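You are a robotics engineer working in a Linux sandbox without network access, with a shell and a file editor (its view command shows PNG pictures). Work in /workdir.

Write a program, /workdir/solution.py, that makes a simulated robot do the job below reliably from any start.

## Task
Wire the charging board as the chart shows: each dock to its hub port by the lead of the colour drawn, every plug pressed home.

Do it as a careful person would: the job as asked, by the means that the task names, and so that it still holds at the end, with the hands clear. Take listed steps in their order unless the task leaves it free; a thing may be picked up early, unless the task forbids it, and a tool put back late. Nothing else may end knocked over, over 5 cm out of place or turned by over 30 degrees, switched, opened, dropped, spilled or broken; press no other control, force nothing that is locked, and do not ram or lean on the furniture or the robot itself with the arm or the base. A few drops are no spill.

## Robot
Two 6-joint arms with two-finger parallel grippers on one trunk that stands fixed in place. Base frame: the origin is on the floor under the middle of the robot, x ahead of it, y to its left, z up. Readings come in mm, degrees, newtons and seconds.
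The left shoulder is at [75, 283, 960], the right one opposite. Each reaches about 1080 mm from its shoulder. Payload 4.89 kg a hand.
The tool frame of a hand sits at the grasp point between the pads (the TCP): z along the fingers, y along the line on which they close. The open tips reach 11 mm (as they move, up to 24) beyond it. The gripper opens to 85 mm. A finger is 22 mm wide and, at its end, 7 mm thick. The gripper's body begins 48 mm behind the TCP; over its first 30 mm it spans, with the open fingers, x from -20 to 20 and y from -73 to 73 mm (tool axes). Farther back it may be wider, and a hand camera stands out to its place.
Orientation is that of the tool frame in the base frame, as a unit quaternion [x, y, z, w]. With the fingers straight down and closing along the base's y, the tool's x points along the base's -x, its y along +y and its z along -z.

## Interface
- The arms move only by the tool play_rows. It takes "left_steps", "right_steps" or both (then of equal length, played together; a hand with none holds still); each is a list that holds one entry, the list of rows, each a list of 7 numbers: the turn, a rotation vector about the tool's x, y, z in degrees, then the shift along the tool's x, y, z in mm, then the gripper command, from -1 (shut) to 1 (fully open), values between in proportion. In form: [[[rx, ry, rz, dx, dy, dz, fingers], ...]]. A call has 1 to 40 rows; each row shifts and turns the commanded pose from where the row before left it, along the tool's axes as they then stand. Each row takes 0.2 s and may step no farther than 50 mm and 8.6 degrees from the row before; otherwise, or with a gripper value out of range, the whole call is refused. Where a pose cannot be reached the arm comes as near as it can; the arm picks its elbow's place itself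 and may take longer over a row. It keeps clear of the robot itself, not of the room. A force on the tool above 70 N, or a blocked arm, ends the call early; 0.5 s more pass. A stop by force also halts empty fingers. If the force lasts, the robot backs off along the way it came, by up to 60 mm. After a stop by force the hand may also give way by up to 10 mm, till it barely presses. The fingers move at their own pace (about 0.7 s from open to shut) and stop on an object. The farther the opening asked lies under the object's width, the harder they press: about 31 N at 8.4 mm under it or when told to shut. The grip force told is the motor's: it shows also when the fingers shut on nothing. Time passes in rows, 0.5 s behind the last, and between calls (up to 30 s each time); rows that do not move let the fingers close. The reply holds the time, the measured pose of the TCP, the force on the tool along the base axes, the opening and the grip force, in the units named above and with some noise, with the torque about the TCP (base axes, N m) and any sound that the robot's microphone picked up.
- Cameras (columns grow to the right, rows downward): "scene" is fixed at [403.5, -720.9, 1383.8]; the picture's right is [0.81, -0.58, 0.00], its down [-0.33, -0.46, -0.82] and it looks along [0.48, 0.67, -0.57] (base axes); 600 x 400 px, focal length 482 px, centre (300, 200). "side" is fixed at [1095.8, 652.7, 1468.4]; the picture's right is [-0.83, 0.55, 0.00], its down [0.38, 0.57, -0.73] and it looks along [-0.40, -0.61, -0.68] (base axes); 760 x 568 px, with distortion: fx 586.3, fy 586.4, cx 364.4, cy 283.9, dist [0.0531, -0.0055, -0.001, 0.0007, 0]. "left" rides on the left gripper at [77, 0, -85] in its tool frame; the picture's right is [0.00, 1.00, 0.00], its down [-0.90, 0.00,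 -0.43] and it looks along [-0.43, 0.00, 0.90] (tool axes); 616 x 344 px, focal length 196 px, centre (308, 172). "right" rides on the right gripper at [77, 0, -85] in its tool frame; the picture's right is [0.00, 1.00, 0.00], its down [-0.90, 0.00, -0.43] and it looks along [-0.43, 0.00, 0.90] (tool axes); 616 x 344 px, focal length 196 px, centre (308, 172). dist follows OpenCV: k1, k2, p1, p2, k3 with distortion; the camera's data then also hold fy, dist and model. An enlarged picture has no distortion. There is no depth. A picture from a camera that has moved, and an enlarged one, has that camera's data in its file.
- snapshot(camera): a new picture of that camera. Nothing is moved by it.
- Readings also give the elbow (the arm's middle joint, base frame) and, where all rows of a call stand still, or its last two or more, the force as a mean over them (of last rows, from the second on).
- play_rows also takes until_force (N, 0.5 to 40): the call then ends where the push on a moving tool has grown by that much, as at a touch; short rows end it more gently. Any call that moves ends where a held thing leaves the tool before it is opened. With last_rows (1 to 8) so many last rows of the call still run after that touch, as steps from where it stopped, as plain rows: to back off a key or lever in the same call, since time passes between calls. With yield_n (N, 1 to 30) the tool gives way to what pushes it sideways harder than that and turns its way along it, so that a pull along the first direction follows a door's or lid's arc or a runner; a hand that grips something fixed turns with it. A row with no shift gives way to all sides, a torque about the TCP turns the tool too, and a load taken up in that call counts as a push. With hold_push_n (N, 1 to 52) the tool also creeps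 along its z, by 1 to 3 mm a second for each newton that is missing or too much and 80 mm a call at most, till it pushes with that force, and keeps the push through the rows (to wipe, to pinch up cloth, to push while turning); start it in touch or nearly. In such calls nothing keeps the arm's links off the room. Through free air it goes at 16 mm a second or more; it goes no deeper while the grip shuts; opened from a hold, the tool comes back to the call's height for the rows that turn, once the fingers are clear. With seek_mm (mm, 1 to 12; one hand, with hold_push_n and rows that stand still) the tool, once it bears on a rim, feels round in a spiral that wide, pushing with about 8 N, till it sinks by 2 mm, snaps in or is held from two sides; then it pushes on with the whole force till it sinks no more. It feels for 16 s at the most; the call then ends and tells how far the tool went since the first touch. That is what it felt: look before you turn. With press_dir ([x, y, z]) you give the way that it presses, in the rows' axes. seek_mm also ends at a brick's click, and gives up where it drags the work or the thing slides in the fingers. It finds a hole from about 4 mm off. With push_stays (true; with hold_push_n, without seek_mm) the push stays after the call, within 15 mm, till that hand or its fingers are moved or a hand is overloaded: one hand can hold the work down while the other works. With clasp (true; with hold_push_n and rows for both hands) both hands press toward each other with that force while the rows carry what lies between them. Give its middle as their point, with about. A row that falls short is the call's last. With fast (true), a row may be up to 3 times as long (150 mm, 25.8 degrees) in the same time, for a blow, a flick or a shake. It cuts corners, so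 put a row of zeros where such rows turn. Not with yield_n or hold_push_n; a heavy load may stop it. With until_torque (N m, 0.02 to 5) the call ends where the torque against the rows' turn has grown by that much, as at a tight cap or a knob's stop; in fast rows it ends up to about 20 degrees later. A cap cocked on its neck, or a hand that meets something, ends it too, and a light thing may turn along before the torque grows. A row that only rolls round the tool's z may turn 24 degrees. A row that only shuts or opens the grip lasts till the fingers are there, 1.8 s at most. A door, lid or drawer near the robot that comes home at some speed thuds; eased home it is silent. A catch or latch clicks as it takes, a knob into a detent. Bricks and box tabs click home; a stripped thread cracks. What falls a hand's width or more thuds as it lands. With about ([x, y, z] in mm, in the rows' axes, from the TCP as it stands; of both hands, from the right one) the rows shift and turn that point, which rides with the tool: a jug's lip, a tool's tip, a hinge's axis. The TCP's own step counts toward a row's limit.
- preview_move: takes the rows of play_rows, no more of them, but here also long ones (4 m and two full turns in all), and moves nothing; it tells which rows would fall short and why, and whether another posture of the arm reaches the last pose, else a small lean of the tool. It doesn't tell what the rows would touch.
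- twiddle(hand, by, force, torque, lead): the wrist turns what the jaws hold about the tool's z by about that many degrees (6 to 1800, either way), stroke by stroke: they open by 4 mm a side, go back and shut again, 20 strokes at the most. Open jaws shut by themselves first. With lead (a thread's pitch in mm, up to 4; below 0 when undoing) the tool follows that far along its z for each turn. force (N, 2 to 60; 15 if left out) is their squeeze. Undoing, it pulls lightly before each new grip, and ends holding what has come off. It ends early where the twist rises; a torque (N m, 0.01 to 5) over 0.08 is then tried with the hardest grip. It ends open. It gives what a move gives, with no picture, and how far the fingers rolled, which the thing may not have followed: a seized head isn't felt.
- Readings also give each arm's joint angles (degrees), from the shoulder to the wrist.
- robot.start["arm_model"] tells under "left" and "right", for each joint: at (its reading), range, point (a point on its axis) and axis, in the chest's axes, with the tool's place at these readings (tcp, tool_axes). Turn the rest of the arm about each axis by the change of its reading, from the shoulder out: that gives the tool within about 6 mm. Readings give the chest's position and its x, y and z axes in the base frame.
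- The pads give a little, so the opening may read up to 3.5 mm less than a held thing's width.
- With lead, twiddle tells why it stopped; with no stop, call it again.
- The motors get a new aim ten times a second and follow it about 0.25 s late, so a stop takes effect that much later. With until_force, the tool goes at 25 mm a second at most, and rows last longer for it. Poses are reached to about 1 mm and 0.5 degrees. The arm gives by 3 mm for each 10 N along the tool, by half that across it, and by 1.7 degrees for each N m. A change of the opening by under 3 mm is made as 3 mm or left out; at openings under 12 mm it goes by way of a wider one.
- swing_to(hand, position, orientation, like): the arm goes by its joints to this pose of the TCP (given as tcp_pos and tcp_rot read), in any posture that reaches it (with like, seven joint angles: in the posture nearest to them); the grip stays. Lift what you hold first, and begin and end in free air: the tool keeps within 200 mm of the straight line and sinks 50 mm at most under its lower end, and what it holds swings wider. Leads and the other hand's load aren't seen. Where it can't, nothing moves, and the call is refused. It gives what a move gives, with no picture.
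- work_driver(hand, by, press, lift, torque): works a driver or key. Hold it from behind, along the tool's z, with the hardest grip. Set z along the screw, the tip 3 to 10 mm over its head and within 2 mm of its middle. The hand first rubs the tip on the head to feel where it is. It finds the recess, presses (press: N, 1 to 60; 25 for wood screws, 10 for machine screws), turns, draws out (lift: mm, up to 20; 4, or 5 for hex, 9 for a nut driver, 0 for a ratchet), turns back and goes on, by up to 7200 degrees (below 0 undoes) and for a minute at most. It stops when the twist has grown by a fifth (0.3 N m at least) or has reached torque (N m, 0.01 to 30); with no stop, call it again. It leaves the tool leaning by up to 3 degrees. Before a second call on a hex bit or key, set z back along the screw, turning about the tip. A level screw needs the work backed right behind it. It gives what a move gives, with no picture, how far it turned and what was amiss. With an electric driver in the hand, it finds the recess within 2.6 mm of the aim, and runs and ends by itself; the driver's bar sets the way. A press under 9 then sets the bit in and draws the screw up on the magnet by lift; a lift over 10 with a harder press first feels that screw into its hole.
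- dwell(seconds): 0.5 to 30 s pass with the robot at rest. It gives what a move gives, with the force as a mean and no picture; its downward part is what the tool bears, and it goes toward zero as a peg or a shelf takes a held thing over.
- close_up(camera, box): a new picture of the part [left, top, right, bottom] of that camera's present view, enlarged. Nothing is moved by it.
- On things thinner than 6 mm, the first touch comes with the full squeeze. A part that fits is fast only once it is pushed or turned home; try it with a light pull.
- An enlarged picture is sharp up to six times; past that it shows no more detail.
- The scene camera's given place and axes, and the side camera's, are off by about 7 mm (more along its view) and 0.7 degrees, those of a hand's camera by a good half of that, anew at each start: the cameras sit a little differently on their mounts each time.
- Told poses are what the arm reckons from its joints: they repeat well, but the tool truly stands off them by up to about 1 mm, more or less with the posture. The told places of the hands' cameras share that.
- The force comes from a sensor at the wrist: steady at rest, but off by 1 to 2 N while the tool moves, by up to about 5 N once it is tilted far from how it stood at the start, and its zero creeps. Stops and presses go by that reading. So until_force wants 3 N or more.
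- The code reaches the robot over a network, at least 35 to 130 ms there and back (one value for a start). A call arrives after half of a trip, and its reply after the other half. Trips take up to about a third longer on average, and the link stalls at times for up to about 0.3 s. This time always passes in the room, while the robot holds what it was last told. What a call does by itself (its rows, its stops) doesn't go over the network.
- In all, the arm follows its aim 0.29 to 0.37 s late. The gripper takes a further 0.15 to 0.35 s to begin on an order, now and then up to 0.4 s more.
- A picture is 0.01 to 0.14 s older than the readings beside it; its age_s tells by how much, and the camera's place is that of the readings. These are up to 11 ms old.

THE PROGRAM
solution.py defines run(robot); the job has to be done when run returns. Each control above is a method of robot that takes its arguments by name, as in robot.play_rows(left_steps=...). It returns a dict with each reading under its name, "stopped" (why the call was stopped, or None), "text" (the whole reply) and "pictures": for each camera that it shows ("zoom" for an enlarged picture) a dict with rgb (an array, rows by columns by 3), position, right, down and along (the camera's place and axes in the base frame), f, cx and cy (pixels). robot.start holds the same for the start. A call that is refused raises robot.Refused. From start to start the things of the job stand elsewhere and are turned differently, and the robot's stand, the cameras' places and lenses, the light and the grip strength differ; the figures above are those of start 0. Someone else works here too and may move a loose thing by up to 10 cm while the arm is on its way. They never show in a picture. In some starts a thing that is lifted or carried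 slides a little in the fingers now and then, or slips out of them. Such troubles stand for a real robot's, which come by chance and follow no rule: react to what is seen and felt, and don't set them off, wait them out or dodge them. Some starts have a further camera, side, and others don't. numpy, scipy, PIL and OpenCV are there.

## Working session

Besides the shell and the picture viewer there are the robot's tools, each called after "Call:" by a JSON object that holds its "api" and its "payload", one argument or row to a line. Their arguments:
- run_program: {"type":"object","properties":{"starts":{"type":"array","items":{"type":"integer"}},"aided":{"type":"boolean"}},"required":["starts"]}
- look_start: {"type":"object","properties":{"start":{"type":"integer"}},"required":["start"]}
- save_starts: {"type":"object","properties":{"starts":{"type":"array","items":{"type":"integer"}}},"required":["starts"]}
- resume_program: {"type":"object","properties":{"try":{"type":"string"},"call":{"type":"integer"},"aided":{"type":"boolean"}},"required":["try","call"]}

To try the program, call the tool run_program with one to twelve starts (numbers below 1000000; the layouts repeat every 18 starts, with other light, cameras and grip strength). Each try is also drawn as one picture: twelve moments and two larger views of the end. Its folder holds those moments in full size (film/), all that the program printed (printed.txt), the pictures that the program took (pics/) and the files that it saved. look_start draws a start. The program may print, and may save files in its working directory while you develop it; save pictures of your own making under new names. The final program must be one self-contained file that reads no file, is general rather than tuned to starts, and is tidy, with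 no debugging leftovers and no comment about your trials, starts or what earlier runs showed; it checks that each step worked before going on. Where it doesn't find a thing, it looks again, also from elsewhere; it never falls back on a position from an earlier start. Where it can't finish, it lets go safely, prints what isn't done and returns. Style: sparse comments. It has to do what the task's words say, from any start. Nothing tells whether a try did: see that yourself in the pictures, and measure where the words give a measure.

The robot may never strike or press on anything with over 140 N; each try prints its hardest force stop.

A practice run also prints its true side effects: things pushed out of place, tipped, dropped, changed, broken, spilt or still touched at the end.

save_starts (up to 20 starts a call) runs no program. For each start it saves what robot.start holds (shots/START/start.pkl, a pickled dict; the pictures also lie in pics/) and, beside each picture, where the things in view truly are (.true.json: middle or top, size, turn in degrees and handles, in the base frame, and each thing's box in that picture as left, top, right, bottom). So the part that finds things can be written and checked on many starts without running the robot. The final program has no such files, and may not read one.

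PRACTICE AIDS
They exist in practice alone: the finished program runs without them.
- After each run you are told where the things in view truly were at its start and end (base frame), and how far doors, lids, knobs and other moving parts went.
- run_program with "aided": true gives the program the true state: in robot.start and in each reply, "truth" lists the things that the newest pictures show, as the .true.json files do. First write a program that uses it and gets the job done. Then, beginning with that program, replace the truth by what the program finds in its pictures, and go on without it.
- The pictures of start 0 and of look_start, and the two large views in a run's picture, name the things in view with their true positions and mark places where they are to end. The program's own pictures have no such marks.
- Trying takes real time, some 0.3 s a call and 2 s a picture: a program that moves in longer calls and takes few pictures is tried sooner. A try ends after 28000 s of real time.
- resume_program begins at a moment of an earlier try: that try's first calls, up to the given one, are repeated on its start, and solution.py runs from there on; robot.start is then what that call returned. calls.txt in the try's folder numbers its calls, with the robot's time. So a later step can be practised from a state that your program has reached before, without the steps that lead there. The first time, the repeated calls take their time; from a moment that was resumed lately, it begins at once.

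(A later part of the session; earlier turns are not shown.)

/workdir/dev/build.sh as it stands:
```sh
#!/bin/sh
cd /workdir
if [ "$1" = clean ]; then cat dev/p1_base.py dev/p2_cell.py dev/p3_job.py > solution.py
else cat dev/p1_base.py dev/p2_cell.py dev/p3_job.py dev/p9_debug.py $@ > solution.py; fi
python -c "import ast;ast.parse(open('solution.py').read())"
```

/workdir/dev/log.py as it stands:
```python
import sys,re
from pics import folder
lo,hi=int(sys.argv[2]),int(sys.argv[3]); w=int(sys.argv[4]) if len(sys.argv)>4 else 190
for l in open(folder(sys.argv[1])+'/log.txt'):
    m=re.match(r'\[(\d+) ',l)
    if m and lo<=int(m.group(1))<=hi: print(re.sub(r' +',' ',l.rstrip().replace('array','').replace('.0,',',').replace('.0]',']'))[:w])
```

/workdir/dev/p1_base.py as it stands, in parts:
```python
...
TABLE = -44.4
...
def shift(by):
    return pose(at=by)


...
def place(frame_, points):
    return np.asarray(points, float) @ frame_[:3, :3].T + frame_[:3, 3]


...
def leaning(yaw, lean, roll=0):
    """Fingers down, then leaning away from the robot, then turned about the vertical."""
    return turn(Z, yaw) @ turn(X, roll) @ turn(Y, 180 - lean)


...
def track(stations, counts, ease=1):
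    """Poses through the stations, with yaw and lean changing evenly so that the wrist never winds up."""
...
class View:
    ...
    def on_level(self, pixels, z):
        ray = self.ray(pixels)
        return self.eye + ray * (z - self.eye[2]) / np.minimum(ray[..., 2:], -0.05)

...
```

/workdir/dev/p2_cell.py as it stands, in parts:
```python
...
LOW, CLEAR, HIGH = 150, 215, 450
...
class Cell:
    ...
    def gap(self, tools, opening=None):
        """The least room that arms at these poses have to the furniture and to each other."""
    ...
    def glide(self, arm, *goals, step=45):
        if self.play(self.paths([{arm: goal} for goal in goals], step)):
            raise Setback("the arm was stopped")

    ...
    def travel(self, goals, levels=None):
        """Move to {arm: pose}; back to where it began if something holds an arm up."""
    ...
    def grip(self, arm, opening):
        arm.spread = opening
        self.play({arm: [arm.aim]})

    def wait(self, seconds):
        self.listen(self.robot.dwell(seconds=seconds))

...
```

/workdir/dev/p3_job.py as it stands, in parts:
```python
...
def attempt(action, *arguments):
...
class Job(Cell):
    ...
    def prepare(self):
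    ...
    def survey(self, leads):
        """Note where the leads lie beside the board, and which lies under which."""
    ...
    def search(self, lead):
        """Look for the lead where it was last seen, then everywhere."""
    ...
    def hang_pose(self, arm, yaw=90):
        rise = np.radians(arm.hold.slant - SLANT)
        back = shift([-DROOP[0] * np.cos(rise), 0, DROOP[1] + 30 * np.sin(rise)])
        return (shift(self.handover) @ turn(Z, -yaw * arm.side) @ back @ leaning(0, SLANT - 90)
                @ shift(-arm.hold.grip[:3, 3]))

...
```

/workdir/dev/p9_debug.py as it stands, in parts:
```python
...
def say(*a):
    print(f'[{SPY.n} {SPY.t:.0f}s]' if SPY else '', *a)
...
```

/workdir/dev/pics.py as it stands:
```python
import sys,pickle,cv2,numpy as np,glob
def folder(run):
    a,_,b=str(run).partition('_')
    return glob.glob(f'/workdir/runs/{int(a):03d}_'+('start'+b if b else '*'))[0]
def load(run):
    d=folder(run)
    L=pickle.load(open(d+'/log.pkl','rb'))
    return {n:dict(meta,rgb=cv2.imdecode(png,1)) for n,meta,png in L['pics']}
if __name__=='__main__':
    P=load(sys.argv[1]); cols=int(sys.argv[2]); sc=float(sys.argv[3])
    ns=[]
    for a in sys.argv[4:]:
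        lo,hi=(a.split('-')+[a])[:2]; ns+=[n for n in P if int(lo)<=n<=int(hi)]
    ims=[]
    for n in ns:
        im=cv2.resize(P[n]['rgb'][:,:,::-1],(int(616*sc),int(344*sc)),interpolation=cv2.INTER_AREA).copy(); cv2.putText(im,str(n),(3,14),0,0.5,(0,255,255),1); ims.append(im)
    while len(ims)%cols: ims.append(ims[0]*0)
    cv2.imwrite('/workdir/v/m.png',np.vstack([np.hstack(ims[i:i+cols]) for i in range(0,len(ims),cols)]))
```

```bash
cd /workdir; cat dev/track.py; python dev/track.py 38_247 green hub 150; grep -a "==" runs/038_start247/log.txt | tail -12
```

```text
"""python dev/track.py RUN colour dock|hub from : that plug in all later pictures"""
exec(open('/workdir/dev/h.py').read())
run,colour,which,lo=sys.argv[1:5]; lo=int(lo)
F,B=fixes(run); P=load(run)
chart={'red': (1, 0), 'orange': (2, 3), 'green': (0, 1), 'blue': (4, 2), 'purple': (3, 4)}
end=End(HUB_PLUG,PORTS[chart[colour][0]]) if which=='hub' else End(ROUND_PLUG if colour in('orange','green') else FLAT_PLUG,DOCKS[chart[colour][1]])
import re
names={}
for n,p in P.items():
    w=np.array(p['position'])-150*np.array(p['along'])
    if w[2]<1500 and abs(p['position'][1])<700: names[n]='right' if w[1]<B['right'][1,3] else 'left'
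ims=[]
class A: hold=None
for n in sorted(P):
    if n<lo or n not in names: continue
    a=A(); a.board=B[names[n]]; v=View(P[n],F[names[n]]); home=seat(a,end)
    if v.sees(home[:3,3],8) and v.scale(home[:3,3])>0.9:
        plug,score=refit([v],colour,end.kind,home,STANDING,None,end.kind.length/2)
        r=rotvec(home,plug)
        ims.append(draw2(v,home,end.kind,r=34,out=200,text='%d %s s%.2f t%.1f %.1f'%(n,names[n][0],score,r[2],r[1])))
sheet(ims,6)
[149 328s] == plug_in left green
[159 369s] == plug_in right green
[165 377s] == seek right green
[169 389s] == pick_up  red
[183 417s] == take_hanging right red
[194 440s] == plug_in left red
[204 485s] == plug_in right red
[213 498s] == pick_up  purple
[227 529s] == take_hanging left purple
[238 553s] == plug_in right purple
[248 595s] == plug_in left purple
[257 609s] == inspect
```

View /workdir/v/m.png

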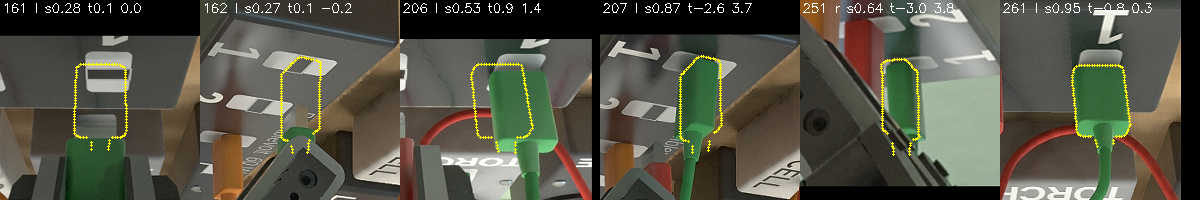

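```bash
cd /workdir; python dev/log.py 38_247 159 169 170; python dev/log.py 38_247 204 213 170
```

```text
[159 369s] == plug_in right green
[159 369s] stance right cost 14 yaw 0 watch [-68. 50. 0.]
[161 373s] socket [ 0. 84. 0.] off [0.72 0.29 0. ] score 0.96
[162 373s] socket [ 0. 84. 0.] off [-1.24 2.84 0. ] score 0.94
[162 373s] fit 2 green 17 moved [-0.17 0.94 0.6 -0.01 -2.98 -0.06] score 0.73 cov 0.98 [664.08 119.73 820.69] tilt 3.1 []
[162 373s] right open 17.1 29.8 grip [ 2.76 -0.49 20.16] slant 38.0 over -3.9 fit 11
[165 377s] push 11 True nudge [-0.56 -0.22 -0. ] tool [653. 123.5 822.9] err [ 0.7 -2.62 0. ] F [-1.7, 0.3, 2] tip [-0.45 -0.48 -0.1 ]
[165 377s] == seek right green
[166 384s] felt stopped in row 2 (right hand): it sank and bears again, or is held from two sides; the commanded pose is now the measured one
[166 384s] sought 3 tip [-0.33 -0.13 -4.51]
[167 386s] ~ heard: snap
[167 386s] push 22 True nudge 0 tool [651.5 123.7 814.7] err [0.1 0.2 0. ] F [1, 1.1, -2.1] tip [-0.16 0.08 -7.79]
[169 389s] survey [('red', ([ 555.55, -200.09, 744.99]), set()), ('purple', ([606.36, 268.42, 744.99]), set())]
[169 389s] == pick_up red
[204 485s] == plug_in right red
[204 485s] stance right cost 62 yaw 0 watch [-68. 50. 0.]
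[206 489s] socket [ 0. 42. 0.] off [0.78 0.25 0. ] score 0.95
[207 489s] socket [ 0. 42. 0.] off [-1.13 1.94 0. ] score 0.77
[207 489s] fit 2 red 17 moved [ 0.31 -0.06 0.37 -0.01 -1.78 0.01] score 0.58 cov 1.00 [663.68 81.93 820.11] tilt 1.5 []
[207 489s] right open 16.8 29.2 grip [-3.85 -0.22 25. ] slant 36.8 over -3.9 fit 11
[210 493s] push 11 True nudge [ 0.24 0.14 -0. ] tool [645.3 81.7 818.8] err [-0.37 0.68 0. ] F [0.9, 0.4, 2.1] tip [-0.34 0.4 -4.28]
[211 495s] ~ heard: snap
[211 495s] push 22 True nudge 0 tool [645.3 81.8 813.5] err [-0.37 0.78 0. ] F [-0.9, 1.8, 3.1] tip [ 0.08 0.58 -9.38]
[213 498s] survey [('purple', ([606.36, 268.42, 744.99]), set())]
[213 498s] == pick_up purple
```

```bash
cd /workdir; cat > dev/t57.py <<'E'
import re,glob,sys,numpy as np
rows=[]
for r in sys.argv[1:]:
  for d in sorted(glob.glob(f'/workdir/runs/{int(r):03d}_*')):
    cur=None
    for l in open(d+'/log.txt'):
        m=re.search(r'\[(\d+) \d+s\] == plug_in (\w+) (\w+)',l)
        if m: cur=dict(run=d[-12:],n=int(m[1]),col=m[3],seek=0,p=[],p11=None); rows.append(cur)
        elif re.search('== (pick_up|inspect|press_again|unplug)',l): cur=None
        if cur is None: continue
        m=re.search(r'fit 2 \w+ (\d+)',l)
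        if m: cur['w']=int(m[1])
        m=re.search(r'open [\d.]+ ([\d.]+)',l)
        if m: cur['grip']=float(m[1])
        if '== seek' in l: cur['seek']+=1
        m=re.search(r'push (\d+) .* tip \[(.*?)\]',l)
        if m:
            t=np.array(m[2].split(),float)
            if m[1]=='11': cur['p11']=t[2]
            else: cur['p'].append(t[2])
for name,ws,metal in(('hub',(17,),9),('flat',(13,8),7),('round',(11,10),9)):
    for seek in(0,1):
        R=[r for r in rows if r.get('w') in ws and r['p'] and min(r['seek'],1)==seek]
        if not R: continue
        a=np.array([r['p'][-1]+metal for r in R])
        print(name,'seek',seek,len(R),np.percentile(a,[0,10,50,90,100]).round(2),[(r['run'],r['n'],r['col'],round(r['p'][-1]+metal,1)) for r in R if r['p'][-1]+metal>0.3])
E
python dev/t57.py 31 32 38 | sed 's/np.float64//g'
```

```text
hub seek 0 160 [-2.37 -0.65 -0.17  0.21  5.59] [('031_start108', 231, 'purple', (0.3)), ('031_start110', 147, 'green', (0.5)), ('032_start116', 168, 'green', (0.3)), ('032_start116', 301, 'green', (0.8)), ('032_start134', 150, 'green', (0.6)), ('032_start230', 230, 'purple', (0.3)), ('038_start242', 118, 'orange', (0.3)), ('038_start248', 73, 'blue', (0.6)), ('038_start248', 165, 'green', (5.6)), ('038_start248', 268, 'red', (1.0))]
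hub seek 1 18 [-1.94 -1.1  -0.27  1.    3.09] [('031_start115', 74, 'blue', (0.9)), ('032_start140', 55, 'blue', (0.4)), ('032_start194', 257, 'purple', (3.1)), ('038_start247', 159, 'green', (1.2))]
flat seek 0 86 [-1.53 -0.7  -0.31  0.03  0.55] [('031_start108', 178, 'red', (0.4)), ('038_start260', 195, 'red', (0.5))]
flat seek 1 19 [-1.44 -1.08 -0.2   0.53  0.86] [('031_start110', 45, 'blue', (0.3)), ('031_start111', 45, 'blue', (0.7)), ('031_start114', 213, 'purple', (0.5)), ('038_start242', 199, 'red', (0.9)), ('038_start249', 55, 'blue', (0.5))]
round seek 0 68 [-1.11 -0.46 -0.19  0.15  2.17] [('031_start122', 87, 'orange', (0.8)), ('032_start116', 291, 'green', (0.9)), ('038_start284', 93, 'orange', (0.6)), ('038_start302', 93, 'orange', (2.2))]
round seek 1 5 [-0.35 -0.33 -0.09  0.42  0.52] [('038_start248', 212, 'green', (0.5))]
```

```bash
cd /workdir; python dev/log.py 38_260 68 125 200 | grep -av "socket \[" | cut -c1-230 | head -60; python dev/pics.py 38_260 4 0.5 70-105
```

```text
[68 156s] survey [('red', ([ 658.05, -227.1 , 743.85]), set()), ('orange', ([844.79, 305.84, 743.85]), set()), ('green', ([567.11, 259.22, 743.85]), set()), ('purple', ([720.25, 330.86, 743.85]), {'or
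[68 156s] == pick_up orange
[73 161s] find_plugs [(17, ([844.52, 305.87, 745.09]), 22, ([-0. , 0.04]), 0.86, 1.0), (11, ([861.3 , 324.87, 745.03]), 15, ([-0.01, 0.02]), 0.85, 1.0)] []
[73 161s] pick hub cost 25.3 slant 35 open 30.9 width 17 roll 0.00 tool [104.32 -54.76 0.03]
[75 166s] fit 1 orange 17 moved [ 0.18 -0.29 -0. 0. 0. -0.2 ] score 0.87 cov 1.00
[77 169s] push 4 True nudge [-0.81 -1.73 -0. ] tool [838.9 322.8 773.1] err [-0.31 1.78 0. ] F [0.6, 1.5, 2.3]
[78 170s] push 5 True nudge 0 tool [838.9 322.9 773.1] err [-0.31 1.88 0. ] F [0.6, 1.7, 2.2]
[79 171s] !! setback the fingers have met something
[79 171s] == pick_up orange
[84 176s] find_plugs [(17, ([844.6 , 305.79, 745.15]), 22, ([-0.01, 0.02]), 0.82, 1.0), (11, ([861.48, 324.8 , 744.9 ]), 15, ([-0.02, 0.11]), 0.8, 1.0)] []
[84 176s] pick dock cost 35.4 slant 35 open 16.9 width 11 roll -0.00 tool [105.04 -53.89 0. ]
[86 182s] fit 1 orange 11 moved [-0.04 -0.27 -0. 0. -0. -0.28] score 0.92 cov 1.00
[88 186s] push 4 True nudge [-0.76 -2.38 -0. ] tool [856.3 341.3 763.8] err [0.29 2.07 0. ] F [0.2, 1.2, 2.3]
[90 187s] fit 1 orange 11 moved [-0.53 0.23 -0. -0. 0.01 -0.01] score 1.00 cov 1.00
[90 187s] left open 10.9 31.7 grip [-4.76 -0.23 24.26] slant 35.2 over -3.1 fit 11
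[93 194s] == take_hanging left orange
[98 210s] find_plugs [(17, ([674.93, -13.59, 982.49]), -155, ([-1. , 0.02]), 0.77, 0.9)] []
[98 210s] options [(28, 17, 0, [115, 33, 1]), (58, 17, 0.5, [115, 34, 0]), (88, 17, 1, [115, 35, 0])]
[101 215s] fit 1 orange 17 moved [ 0.01 -1.06 -0.72 0.98 0.06 -1.94] score 0.99 cov 1.00
[104 218s] fit 1 orange 17 moved [ 0.02 -0.42 0.69 -0. -0.14 -0.05] score 0.80 cov 0.97
[104 218s] right open 16.8 31.4 grip [ 4.52 0.42 16.75] slant 34.9 over -2.3 fit 11
[104 218s] == plug_in left orange
[105 234s] stance left cost 86 yaw 0 watch [80. 50. -0.]
[108 247s] fit 2 orange 11 moved [ 0.08 0.72 -0.49 0. -2.2 -0.12] score 0.86 cov 0.98 [768.26 -40.93 816.04] tilt 2.0 []
[108 247s] left open 10.9 32.6 grip [-5.11 -0.95 24.6 ] slant 37.4 over -2.7 fit 11
[111 251s] push 11 True nudge [-0.1 0.36 0. ] tool [746.1 -40.7 821.7] err [2.02 1.05 0. ] F [-0.5, 1, 1] tip [-0.26 0.37 0.14]
[111 251s] == seek left orange
[112 256s] felt stopped in row 2 (left hand): it sank and bears again, or is held from two sides; the commanded pose is now the measured one
[112 256s] sought 3 tip [ 0.14 -0. -4.2 ]
[113 258s] ~ heard: snap
[113 258s] push 22 True nudge 0 tool [746.3 -40.9 812. ] err [ 0.1 -0.1 0. ] F [1.5, -0.1, 2.4] tip [ 0.4 -0.09 -9.31]
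[115 262s] == plug_in right orange
[115 262s] stance right cost 16 yaw 0 watch [-68. 50. 0.]
[118 268s] fit 2 orange 17 moved [ 0.7 0.9 -0.35 -0.02 -1.25 -0.04] score 0.53 cov 1.00 [664.31 38.64 818.71] tilt 1.0 []
[118 268s] right open 17.2 31.9 grip [ 4.63 -0.48 17.52] slant 36.1 over -3.0 fit 11
[121 272s] push 11 True nudge [-0.19 0.31 0. ] tool [657.8 40.5 818. ] err [ 0.87 -0.88 0. ] F [1.1, 0, 0.2] tip [ 0.88 0.07 -5.09]
[122 274s] ~ heard: snap
[122 274s] push 22 True nudge 0 tool [657.5 40.5 813.4] err [ 0.57 -0.88 0. ] F [2, 0.5, 0.7] tip [ 0.58 -0.01 -9.69]
```

View /workdir/v/m.png

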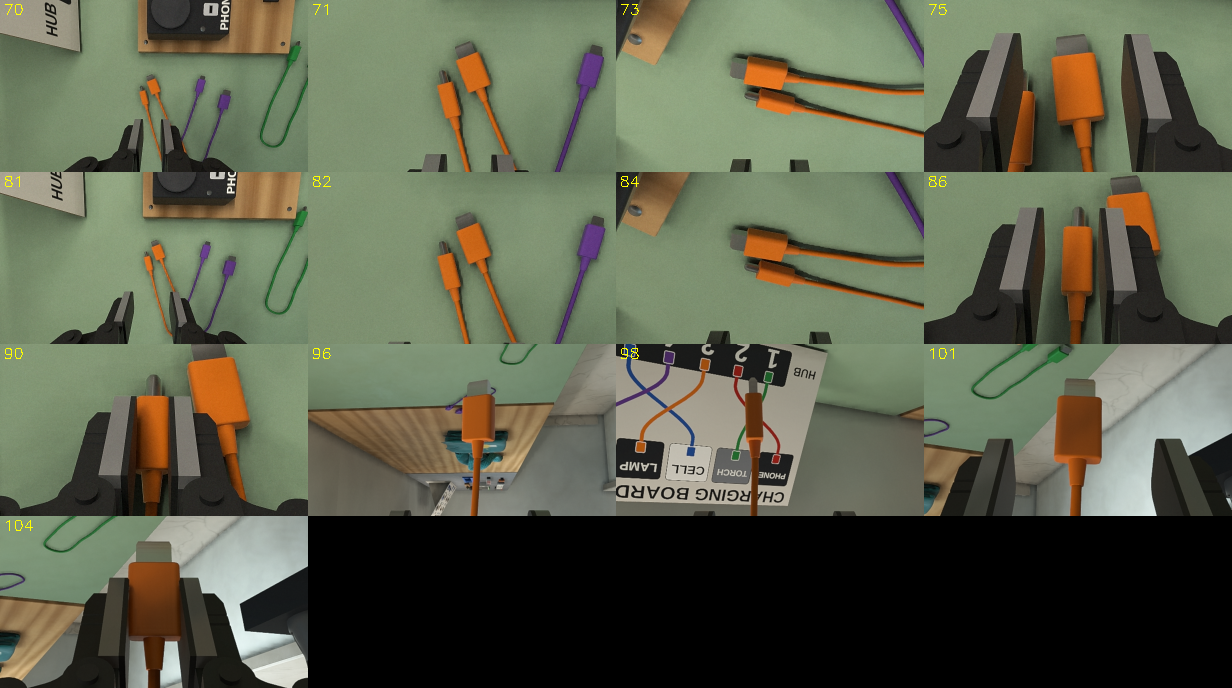

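```bash
cd /workdir; ls runs/038_start260/film | head -20; python - <<'E'
import cv2,numpy as np,glob
a=cv2.imread('runs/038_start260/pics/000_scene.png'); b=cv2.imread(glob.glob('runs/038_start260/pics/000_side.png')[0]) if glob.glob('runs/038_start260/pics/000_side.png') else cv2.imread('start0/pics/000_side.png')
b=cv2.resize(b,(535,400))
cv2.imwrite('v/m.png',np.hstack([a,b]))
E
```

```text
00_0s.png
01_49s.png
02_73s.png
03_133s.png
04_186s.png
05_247s.png
06_348s.png
07_431s.png
08_593s.png
09_815s.png
10_906s.png
11_1020s.png
```

View /workdir/v/m.png

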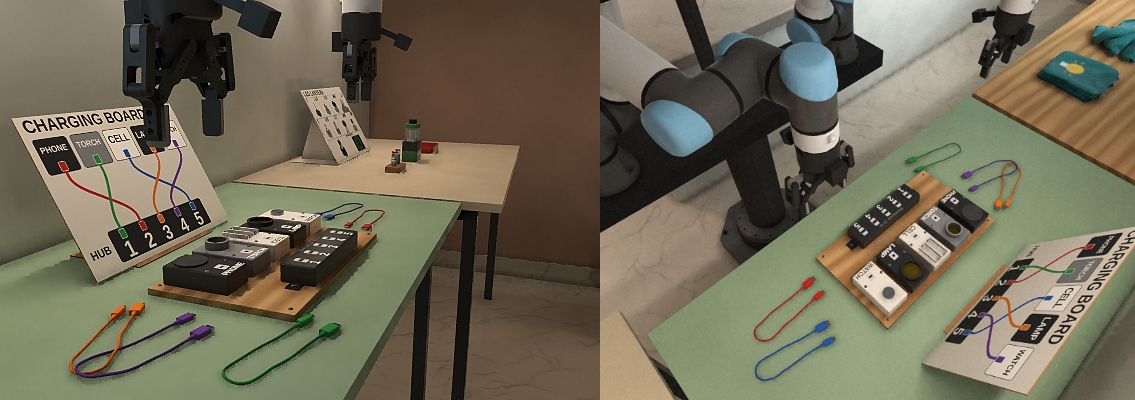

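```bash
cd /workdir; cat > dev/t58.py <<'E'
exec(open('/workdir/dev/h.py').read())
import json
d=json.load(open('runs/038_start260/pics/000_side.json')); print({k:v for k,v in d.items() if k!='rgb'})
d['rgb']=np.zeros((568,760,3),np.uint8); d.setdefault('f',d.get('fx'))
v=View(d)
for p in [(973,95),(1135,195),(648,335),(695,400),(975,90)]:
    print(p,v.on_level(np.array([(p[0]-600)*760/535,p[1]*568/400]),740))
E
python dev/t58.py; python dev/log.py 38_284 195 330 200 | grep -av "socket \[" | cut -c1-200 | grep -a "==\|!!\|~\|find_plugs\|survey\|proud\|inspected\|options"
```

```text
{'position': [1041.8, -427.8, 1631.4], 'right': [0.701, 0.7131, 0.0], 'down': [0.5691, -0.5595, -0.6026], 'along': [-0.4297, 0.4224, -0.7981], 'f': 557.2, 'cx': 364.4, 'cy': 283.9, 'fy': 557.4, 'dist': [0.0531, -0.0055, -0.001, 0.0007, 0], 'model': 'radial', 'age_s': 0.019}
(973, 95) [520.78 668.45 740.  ]
(1135, 195) [1111.65  626.87  740.  ]
(648, 335) [ 505.41 -559.93  740.  ]
(695, 400) [ 697.53 -553.82  740.  ]
(975, 90) [509.23 697.05 740.  ]
[200 449s] ~ heard: snap
[202 452s] survey [('purple', ([534.36, 332.9 , 742.9 ]), {'green'})]
[202 452s] == pick_up purple
[208 465s] find_plugs [(13, ([642.1 , 223.82, 762.22]), 132, ([-0.57, 0.01]), 0.85, 0.4)] []
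[215 480s] ~ heard: pop
[216 487s] ~ heard: pop
[217 489s] == take_hanging left purple
[222 504s] find_plugs [(17, ([628.61, -13.13, 977.27]), -163, ([-1. , 0.08]), 0.76, 0.9)] []
[222 504s] options [(102, 17, 0, [107, 34, 5]), (132, 17, 0.5, [107, 35, 2]), (162, 17, 1, [107, 35, 0])]
[228 512s] == plug_in left purple
[235 544s] == regrip left purple
[240 550s] ~ heard: snap
[242 554s] == plug_in right purple
[249 565s] ~ heard: snap
[251 568s] == inspect
[253 571s] proud red [101. 160. 0.] [inf 0.]
[253 571s] proud green [101. 80. 0.] [0.05 0.27]
[255 573s] proud red [ 0. 42. 0.] [inf 0.]
[255 573s] proud green [ 0. 84. 0.] [0.84 0.41]
[255 573s] proud orange [0. 0. 0.] [0.64 0.82]
[255 573s] proud purple [ 0. -42. 0.] [0.52 0.56]
[257 577s] proud blue [ 0. -84. 0.] [0.17 0.02]
[259 578s] proud orange [101. -80. 0.] [-0.21 0.71]
[259 578s] proud blue [101. 0. 0.] [-0.3 0.77]
[259 578s] proud purple [ 101. -160. 0.] [-0.84 0.34]
[259 578s] inspected [('red', 'loose', 'loose'), ('orange', 'home', 'home'), ('green', 'home', 'home'), ('blue', 'home', 'home'), ('purple', 'home', 'home')]
[259 578s] survey [('red', ([635.31, 0. , 738.9 ]), set())]
[259 578s] == pick_up red
[265 589s] find_plugs [(13, ([524.32, 16.42, 758.99]), 116, ([-0.34, 0.82]), 0.59, 0.7)] []
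[275 606s] == take_hanging right red
[280 622s] find_plugs [] []
[282 623s] find_plugs [(17, ([ 630.58, 25.22, 1001.81]), 103, ([-0.78, -0.04]), 0.6, 0.7)] []
[282 623s] find_plugs [] []
[282 623s] options [(109, 17, 0, [13, 73, -3]), (129, 17, np.float64(0.33), [13, 61, -2]), (149, 17, np.float64(0.65), [13, 48, -1])]
[285 628s] !! setback the red plug is not where it was
[285 628s] == take_hanging right red
[290 643s] find_plugs [] []
[292 645s] find_plugs [(17, ([642.34, 10.21, 997.05]), 114, ([-0.74, -0.3 ]), 0.64, 0.56)] []
[292 645s] find_plugs [] []
[292 645s] options [(140, 17, np.float64(0.3), [26, 62, -13]), (158, 17, np.float64(0.59), [27, 50, -7])]
[295 650s] !! setback the red plug is not where it was
[295 650s] == take_hanging right red
[300 666s] find_plugs [] []
[302 668s] find_plugs [(17, ([645.14, 10.11, 996.56]), 113, ([-0.74, -0.3 ]), 0.63, 0.56)] []
[302 668s] find_plugs [(17, ([644.91, 10.56, 996.66]), 115, ([-0.75, -0.27]), 0.63, 0.13)] []
[302 668s] options [(139, 17, np.float64(0.29), [25, 63, -13]), (157, 17, np.float64(0.59), [26, 51, -7])]
[305 673s] !! setback the red plug is not where it was
[305 673s] == lay_down right red
[310 688s] == pick_up red
[312 690s] == pinch_cord red
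[318 698s] == lay_down right red
[323 715s] == pick_up red
[329 721s] find_plugs [(17, ([ 754.57, -366.52, 750.46]), 115, ([0.02, 0.83]), 0.83, 0.8)] []
```

```bash
cd /workdir; grep -a "survey\|== pick_up" runs/038_start284/log.txt | head -12 | sed 's/array//g; s/  */ /g' | cut -c1-250; python dev/pics.py 38_284 4 0.5 113-122 202-214 222-222 253-265 280-285
```

```text
[22 52s] survey [('red', ([ 541.44, -203.88, 742.9 ]), set()), ('orange', ([733.7 , 405.99, 742.9 ]), set()), ('green', ([480.34, 385.5 , 742.9 ]), {'purple'}), ('blue', ([ 764.76, -176.79, 742.9 ]), set()), ('purple', ([534.67, 333.01, 742.9 ]), {'g
[22 52s] == pick_up blue
[68 154s] survey [('red', ([ 541.44, -203.88, 742.9 ]), set()), ('orange', ([733.56, 406.37, 742.9 ]), set()), ('green', ([480.22, 385.67, 742.9 ]), {'purple'}), ('purple', ([534.47, 333.29, 742.9 ]), {'green'})]
[68 154s] == pick_up orange
[114 251s] survey [('red', ([ 541.44, -203.88, 742.9 ]), set()), ('green', ([480.05, 385.42, 742.9 ]), {'purple'}), ('purple', ([534.36, 332.9 , 742.9 ]), {'green'})]
[114 251s] == pick_up green
[158 350s] survey [('red', ([ 541.44, -203.88, 742.9 ]), set()), ('purple', ([534.36, 332.9 , 742.9 ]), {'green'})]
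[158 350s] == pick_up red
[202 452s] survey [('purple', ([534.36, 332.9 , 742.9 ]), {'green'})]
[202 452s] == pick_up purple
[259 578s] survey [('red', ([635.31, 0. , 738.9 ]), set())]
[259 578s] == pick_up red
```

View /workdir/v/m.png

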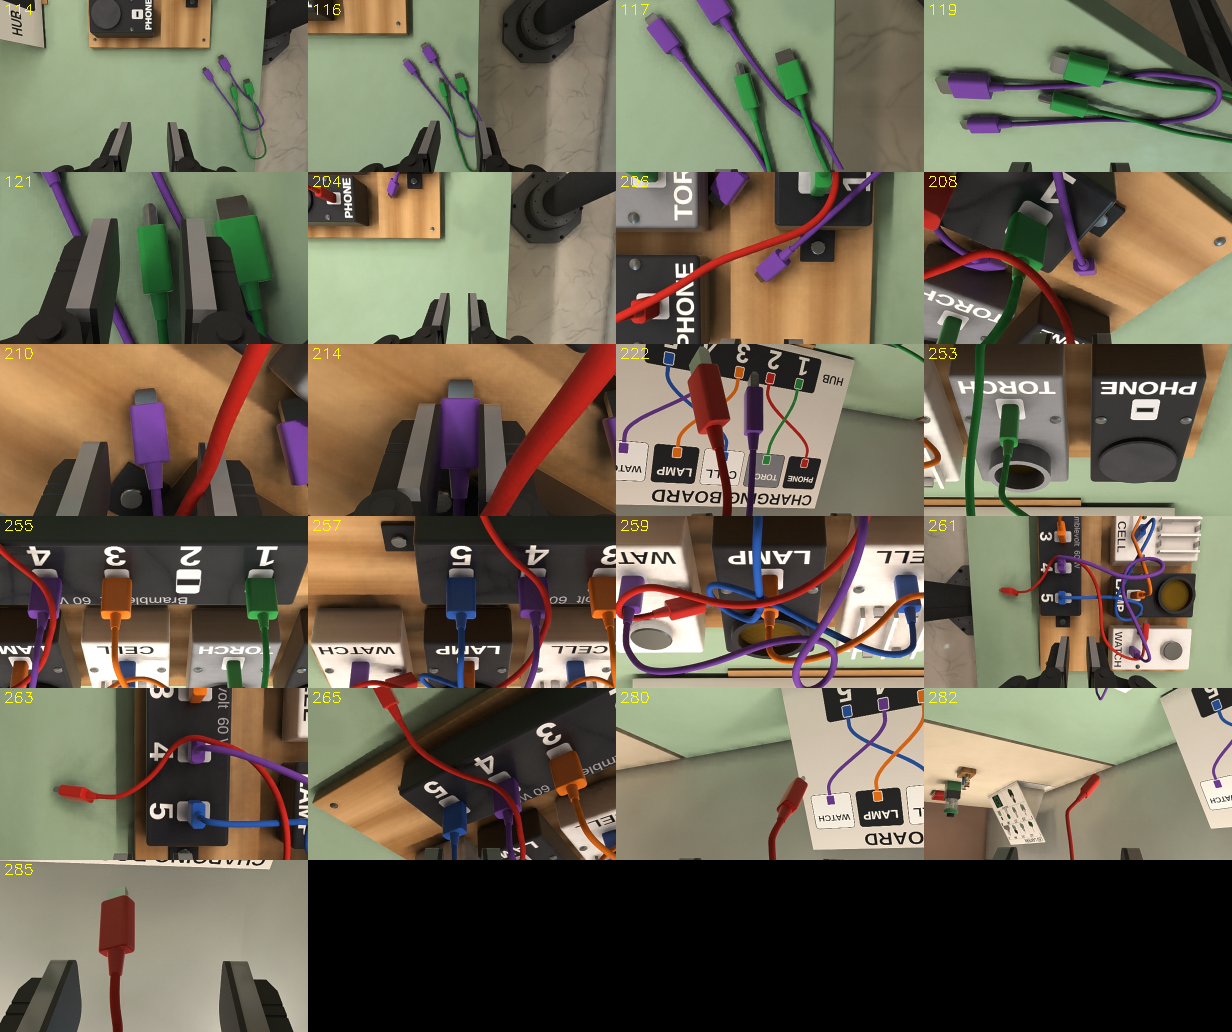

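```bash
cd /workdir; cat > dev/x_hoist.py <<'E'


# experiment: only the pick of the tangled pair
import zlib
VARIANTS = [(0, 55), (70, 55)]
def hoist2(s, arm, back, pitch0):
    other, plug = s.other(arm), inv(s.board) @ arm.tool @ arm.hold.grip
    x0, y0, z0 = plug[:3, 3]
    far = place(plug, -back * X)
    for pitch, yaw, x in itertools.product((pitch0, 35, 0), (130, 150, 110), (120, 60, 0)):
        hand = leaning(-yaw * arm.side, arm.hold.slant - 90 - pitch) @ shift(-arm.hold.grip[:3, 3])
        y = np.sign(y0) * max(abs(far[1]), 290)
        way = [shift(30 * Z) @ arm.aim] + [shift(place(s.board, at)) @ hand for at in (
            [0.5 * x0 + 0.3 * far[0] + 0.2 * x, (y0 + y) / 2, z0 + 150], [x, y, TABLE + 420])]
        if all(s.gap({arm: tool, other: other.aim}) > 3 for tool in track(way, [10, 8])):
            say('STOP hoist back', back, 'pitch', pitch, 'yaw', yaw, 'x', x)
            s.glide(arm, *way[:2], step=20); film(s, 'a')
            s.glide(arm, *track(way[1:], [2])[:1], step=25); film(s, 'b')
            s.glide(arm, way[2], step=25); s.wait(1); film(s, 'c')
            return
    say('STOP no hoist')
def film(job, tag):
    cam = job.other(job.cur).name
    rgb = job.robot.r.snapshot(camera='scene')['pictures']['scene']['rgb']
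    job.fn = getattr(job, 'fn', 0) + 1
    cv2.imwrite(f'f{job.fn:03d}.png', rgb[:, :, ::-1])
def _run(robot):
    job = Job(robot)
    k = zlib.crc32(robot.start['pictures']['scene']['rgb'].tobytes()) % len(VARIANTS)
    Job.peel = lambda s, arm: None
    def hoist(s, arm):
        s.cur = arm; hoist2(s, arm, *VARIANTS[k])
    Job.hoist = hoist
    job.prepare(); job.survey(job.leads)
    waiting = {l.colour: l for l in job.leads}
    pair = [l for l in job.leads if l.under or any(l.colour in o.under for o in job.leads)]
    lead = min(pair, key=lambda lead: (any(lead.colour not in waiting[c].under for c in lead.under), abs(lead.dock.socket[1])))
    for _ in range(3):
        if attempt(job.pick_up, lead): break
    arm = job.cur
    say('STOP took', lead.colour, 'hub' if arm.hold.end is lead.hub else 'dock', [(l.colour, l.under) for l in pair])
    job.travel({arm: job.hang_pose(arm)}, {arm: HIGH}); job.wait(1); film(job, 'd')
E
dev/build.sh dev/x_hoist.py
```

```text
(no output)
```

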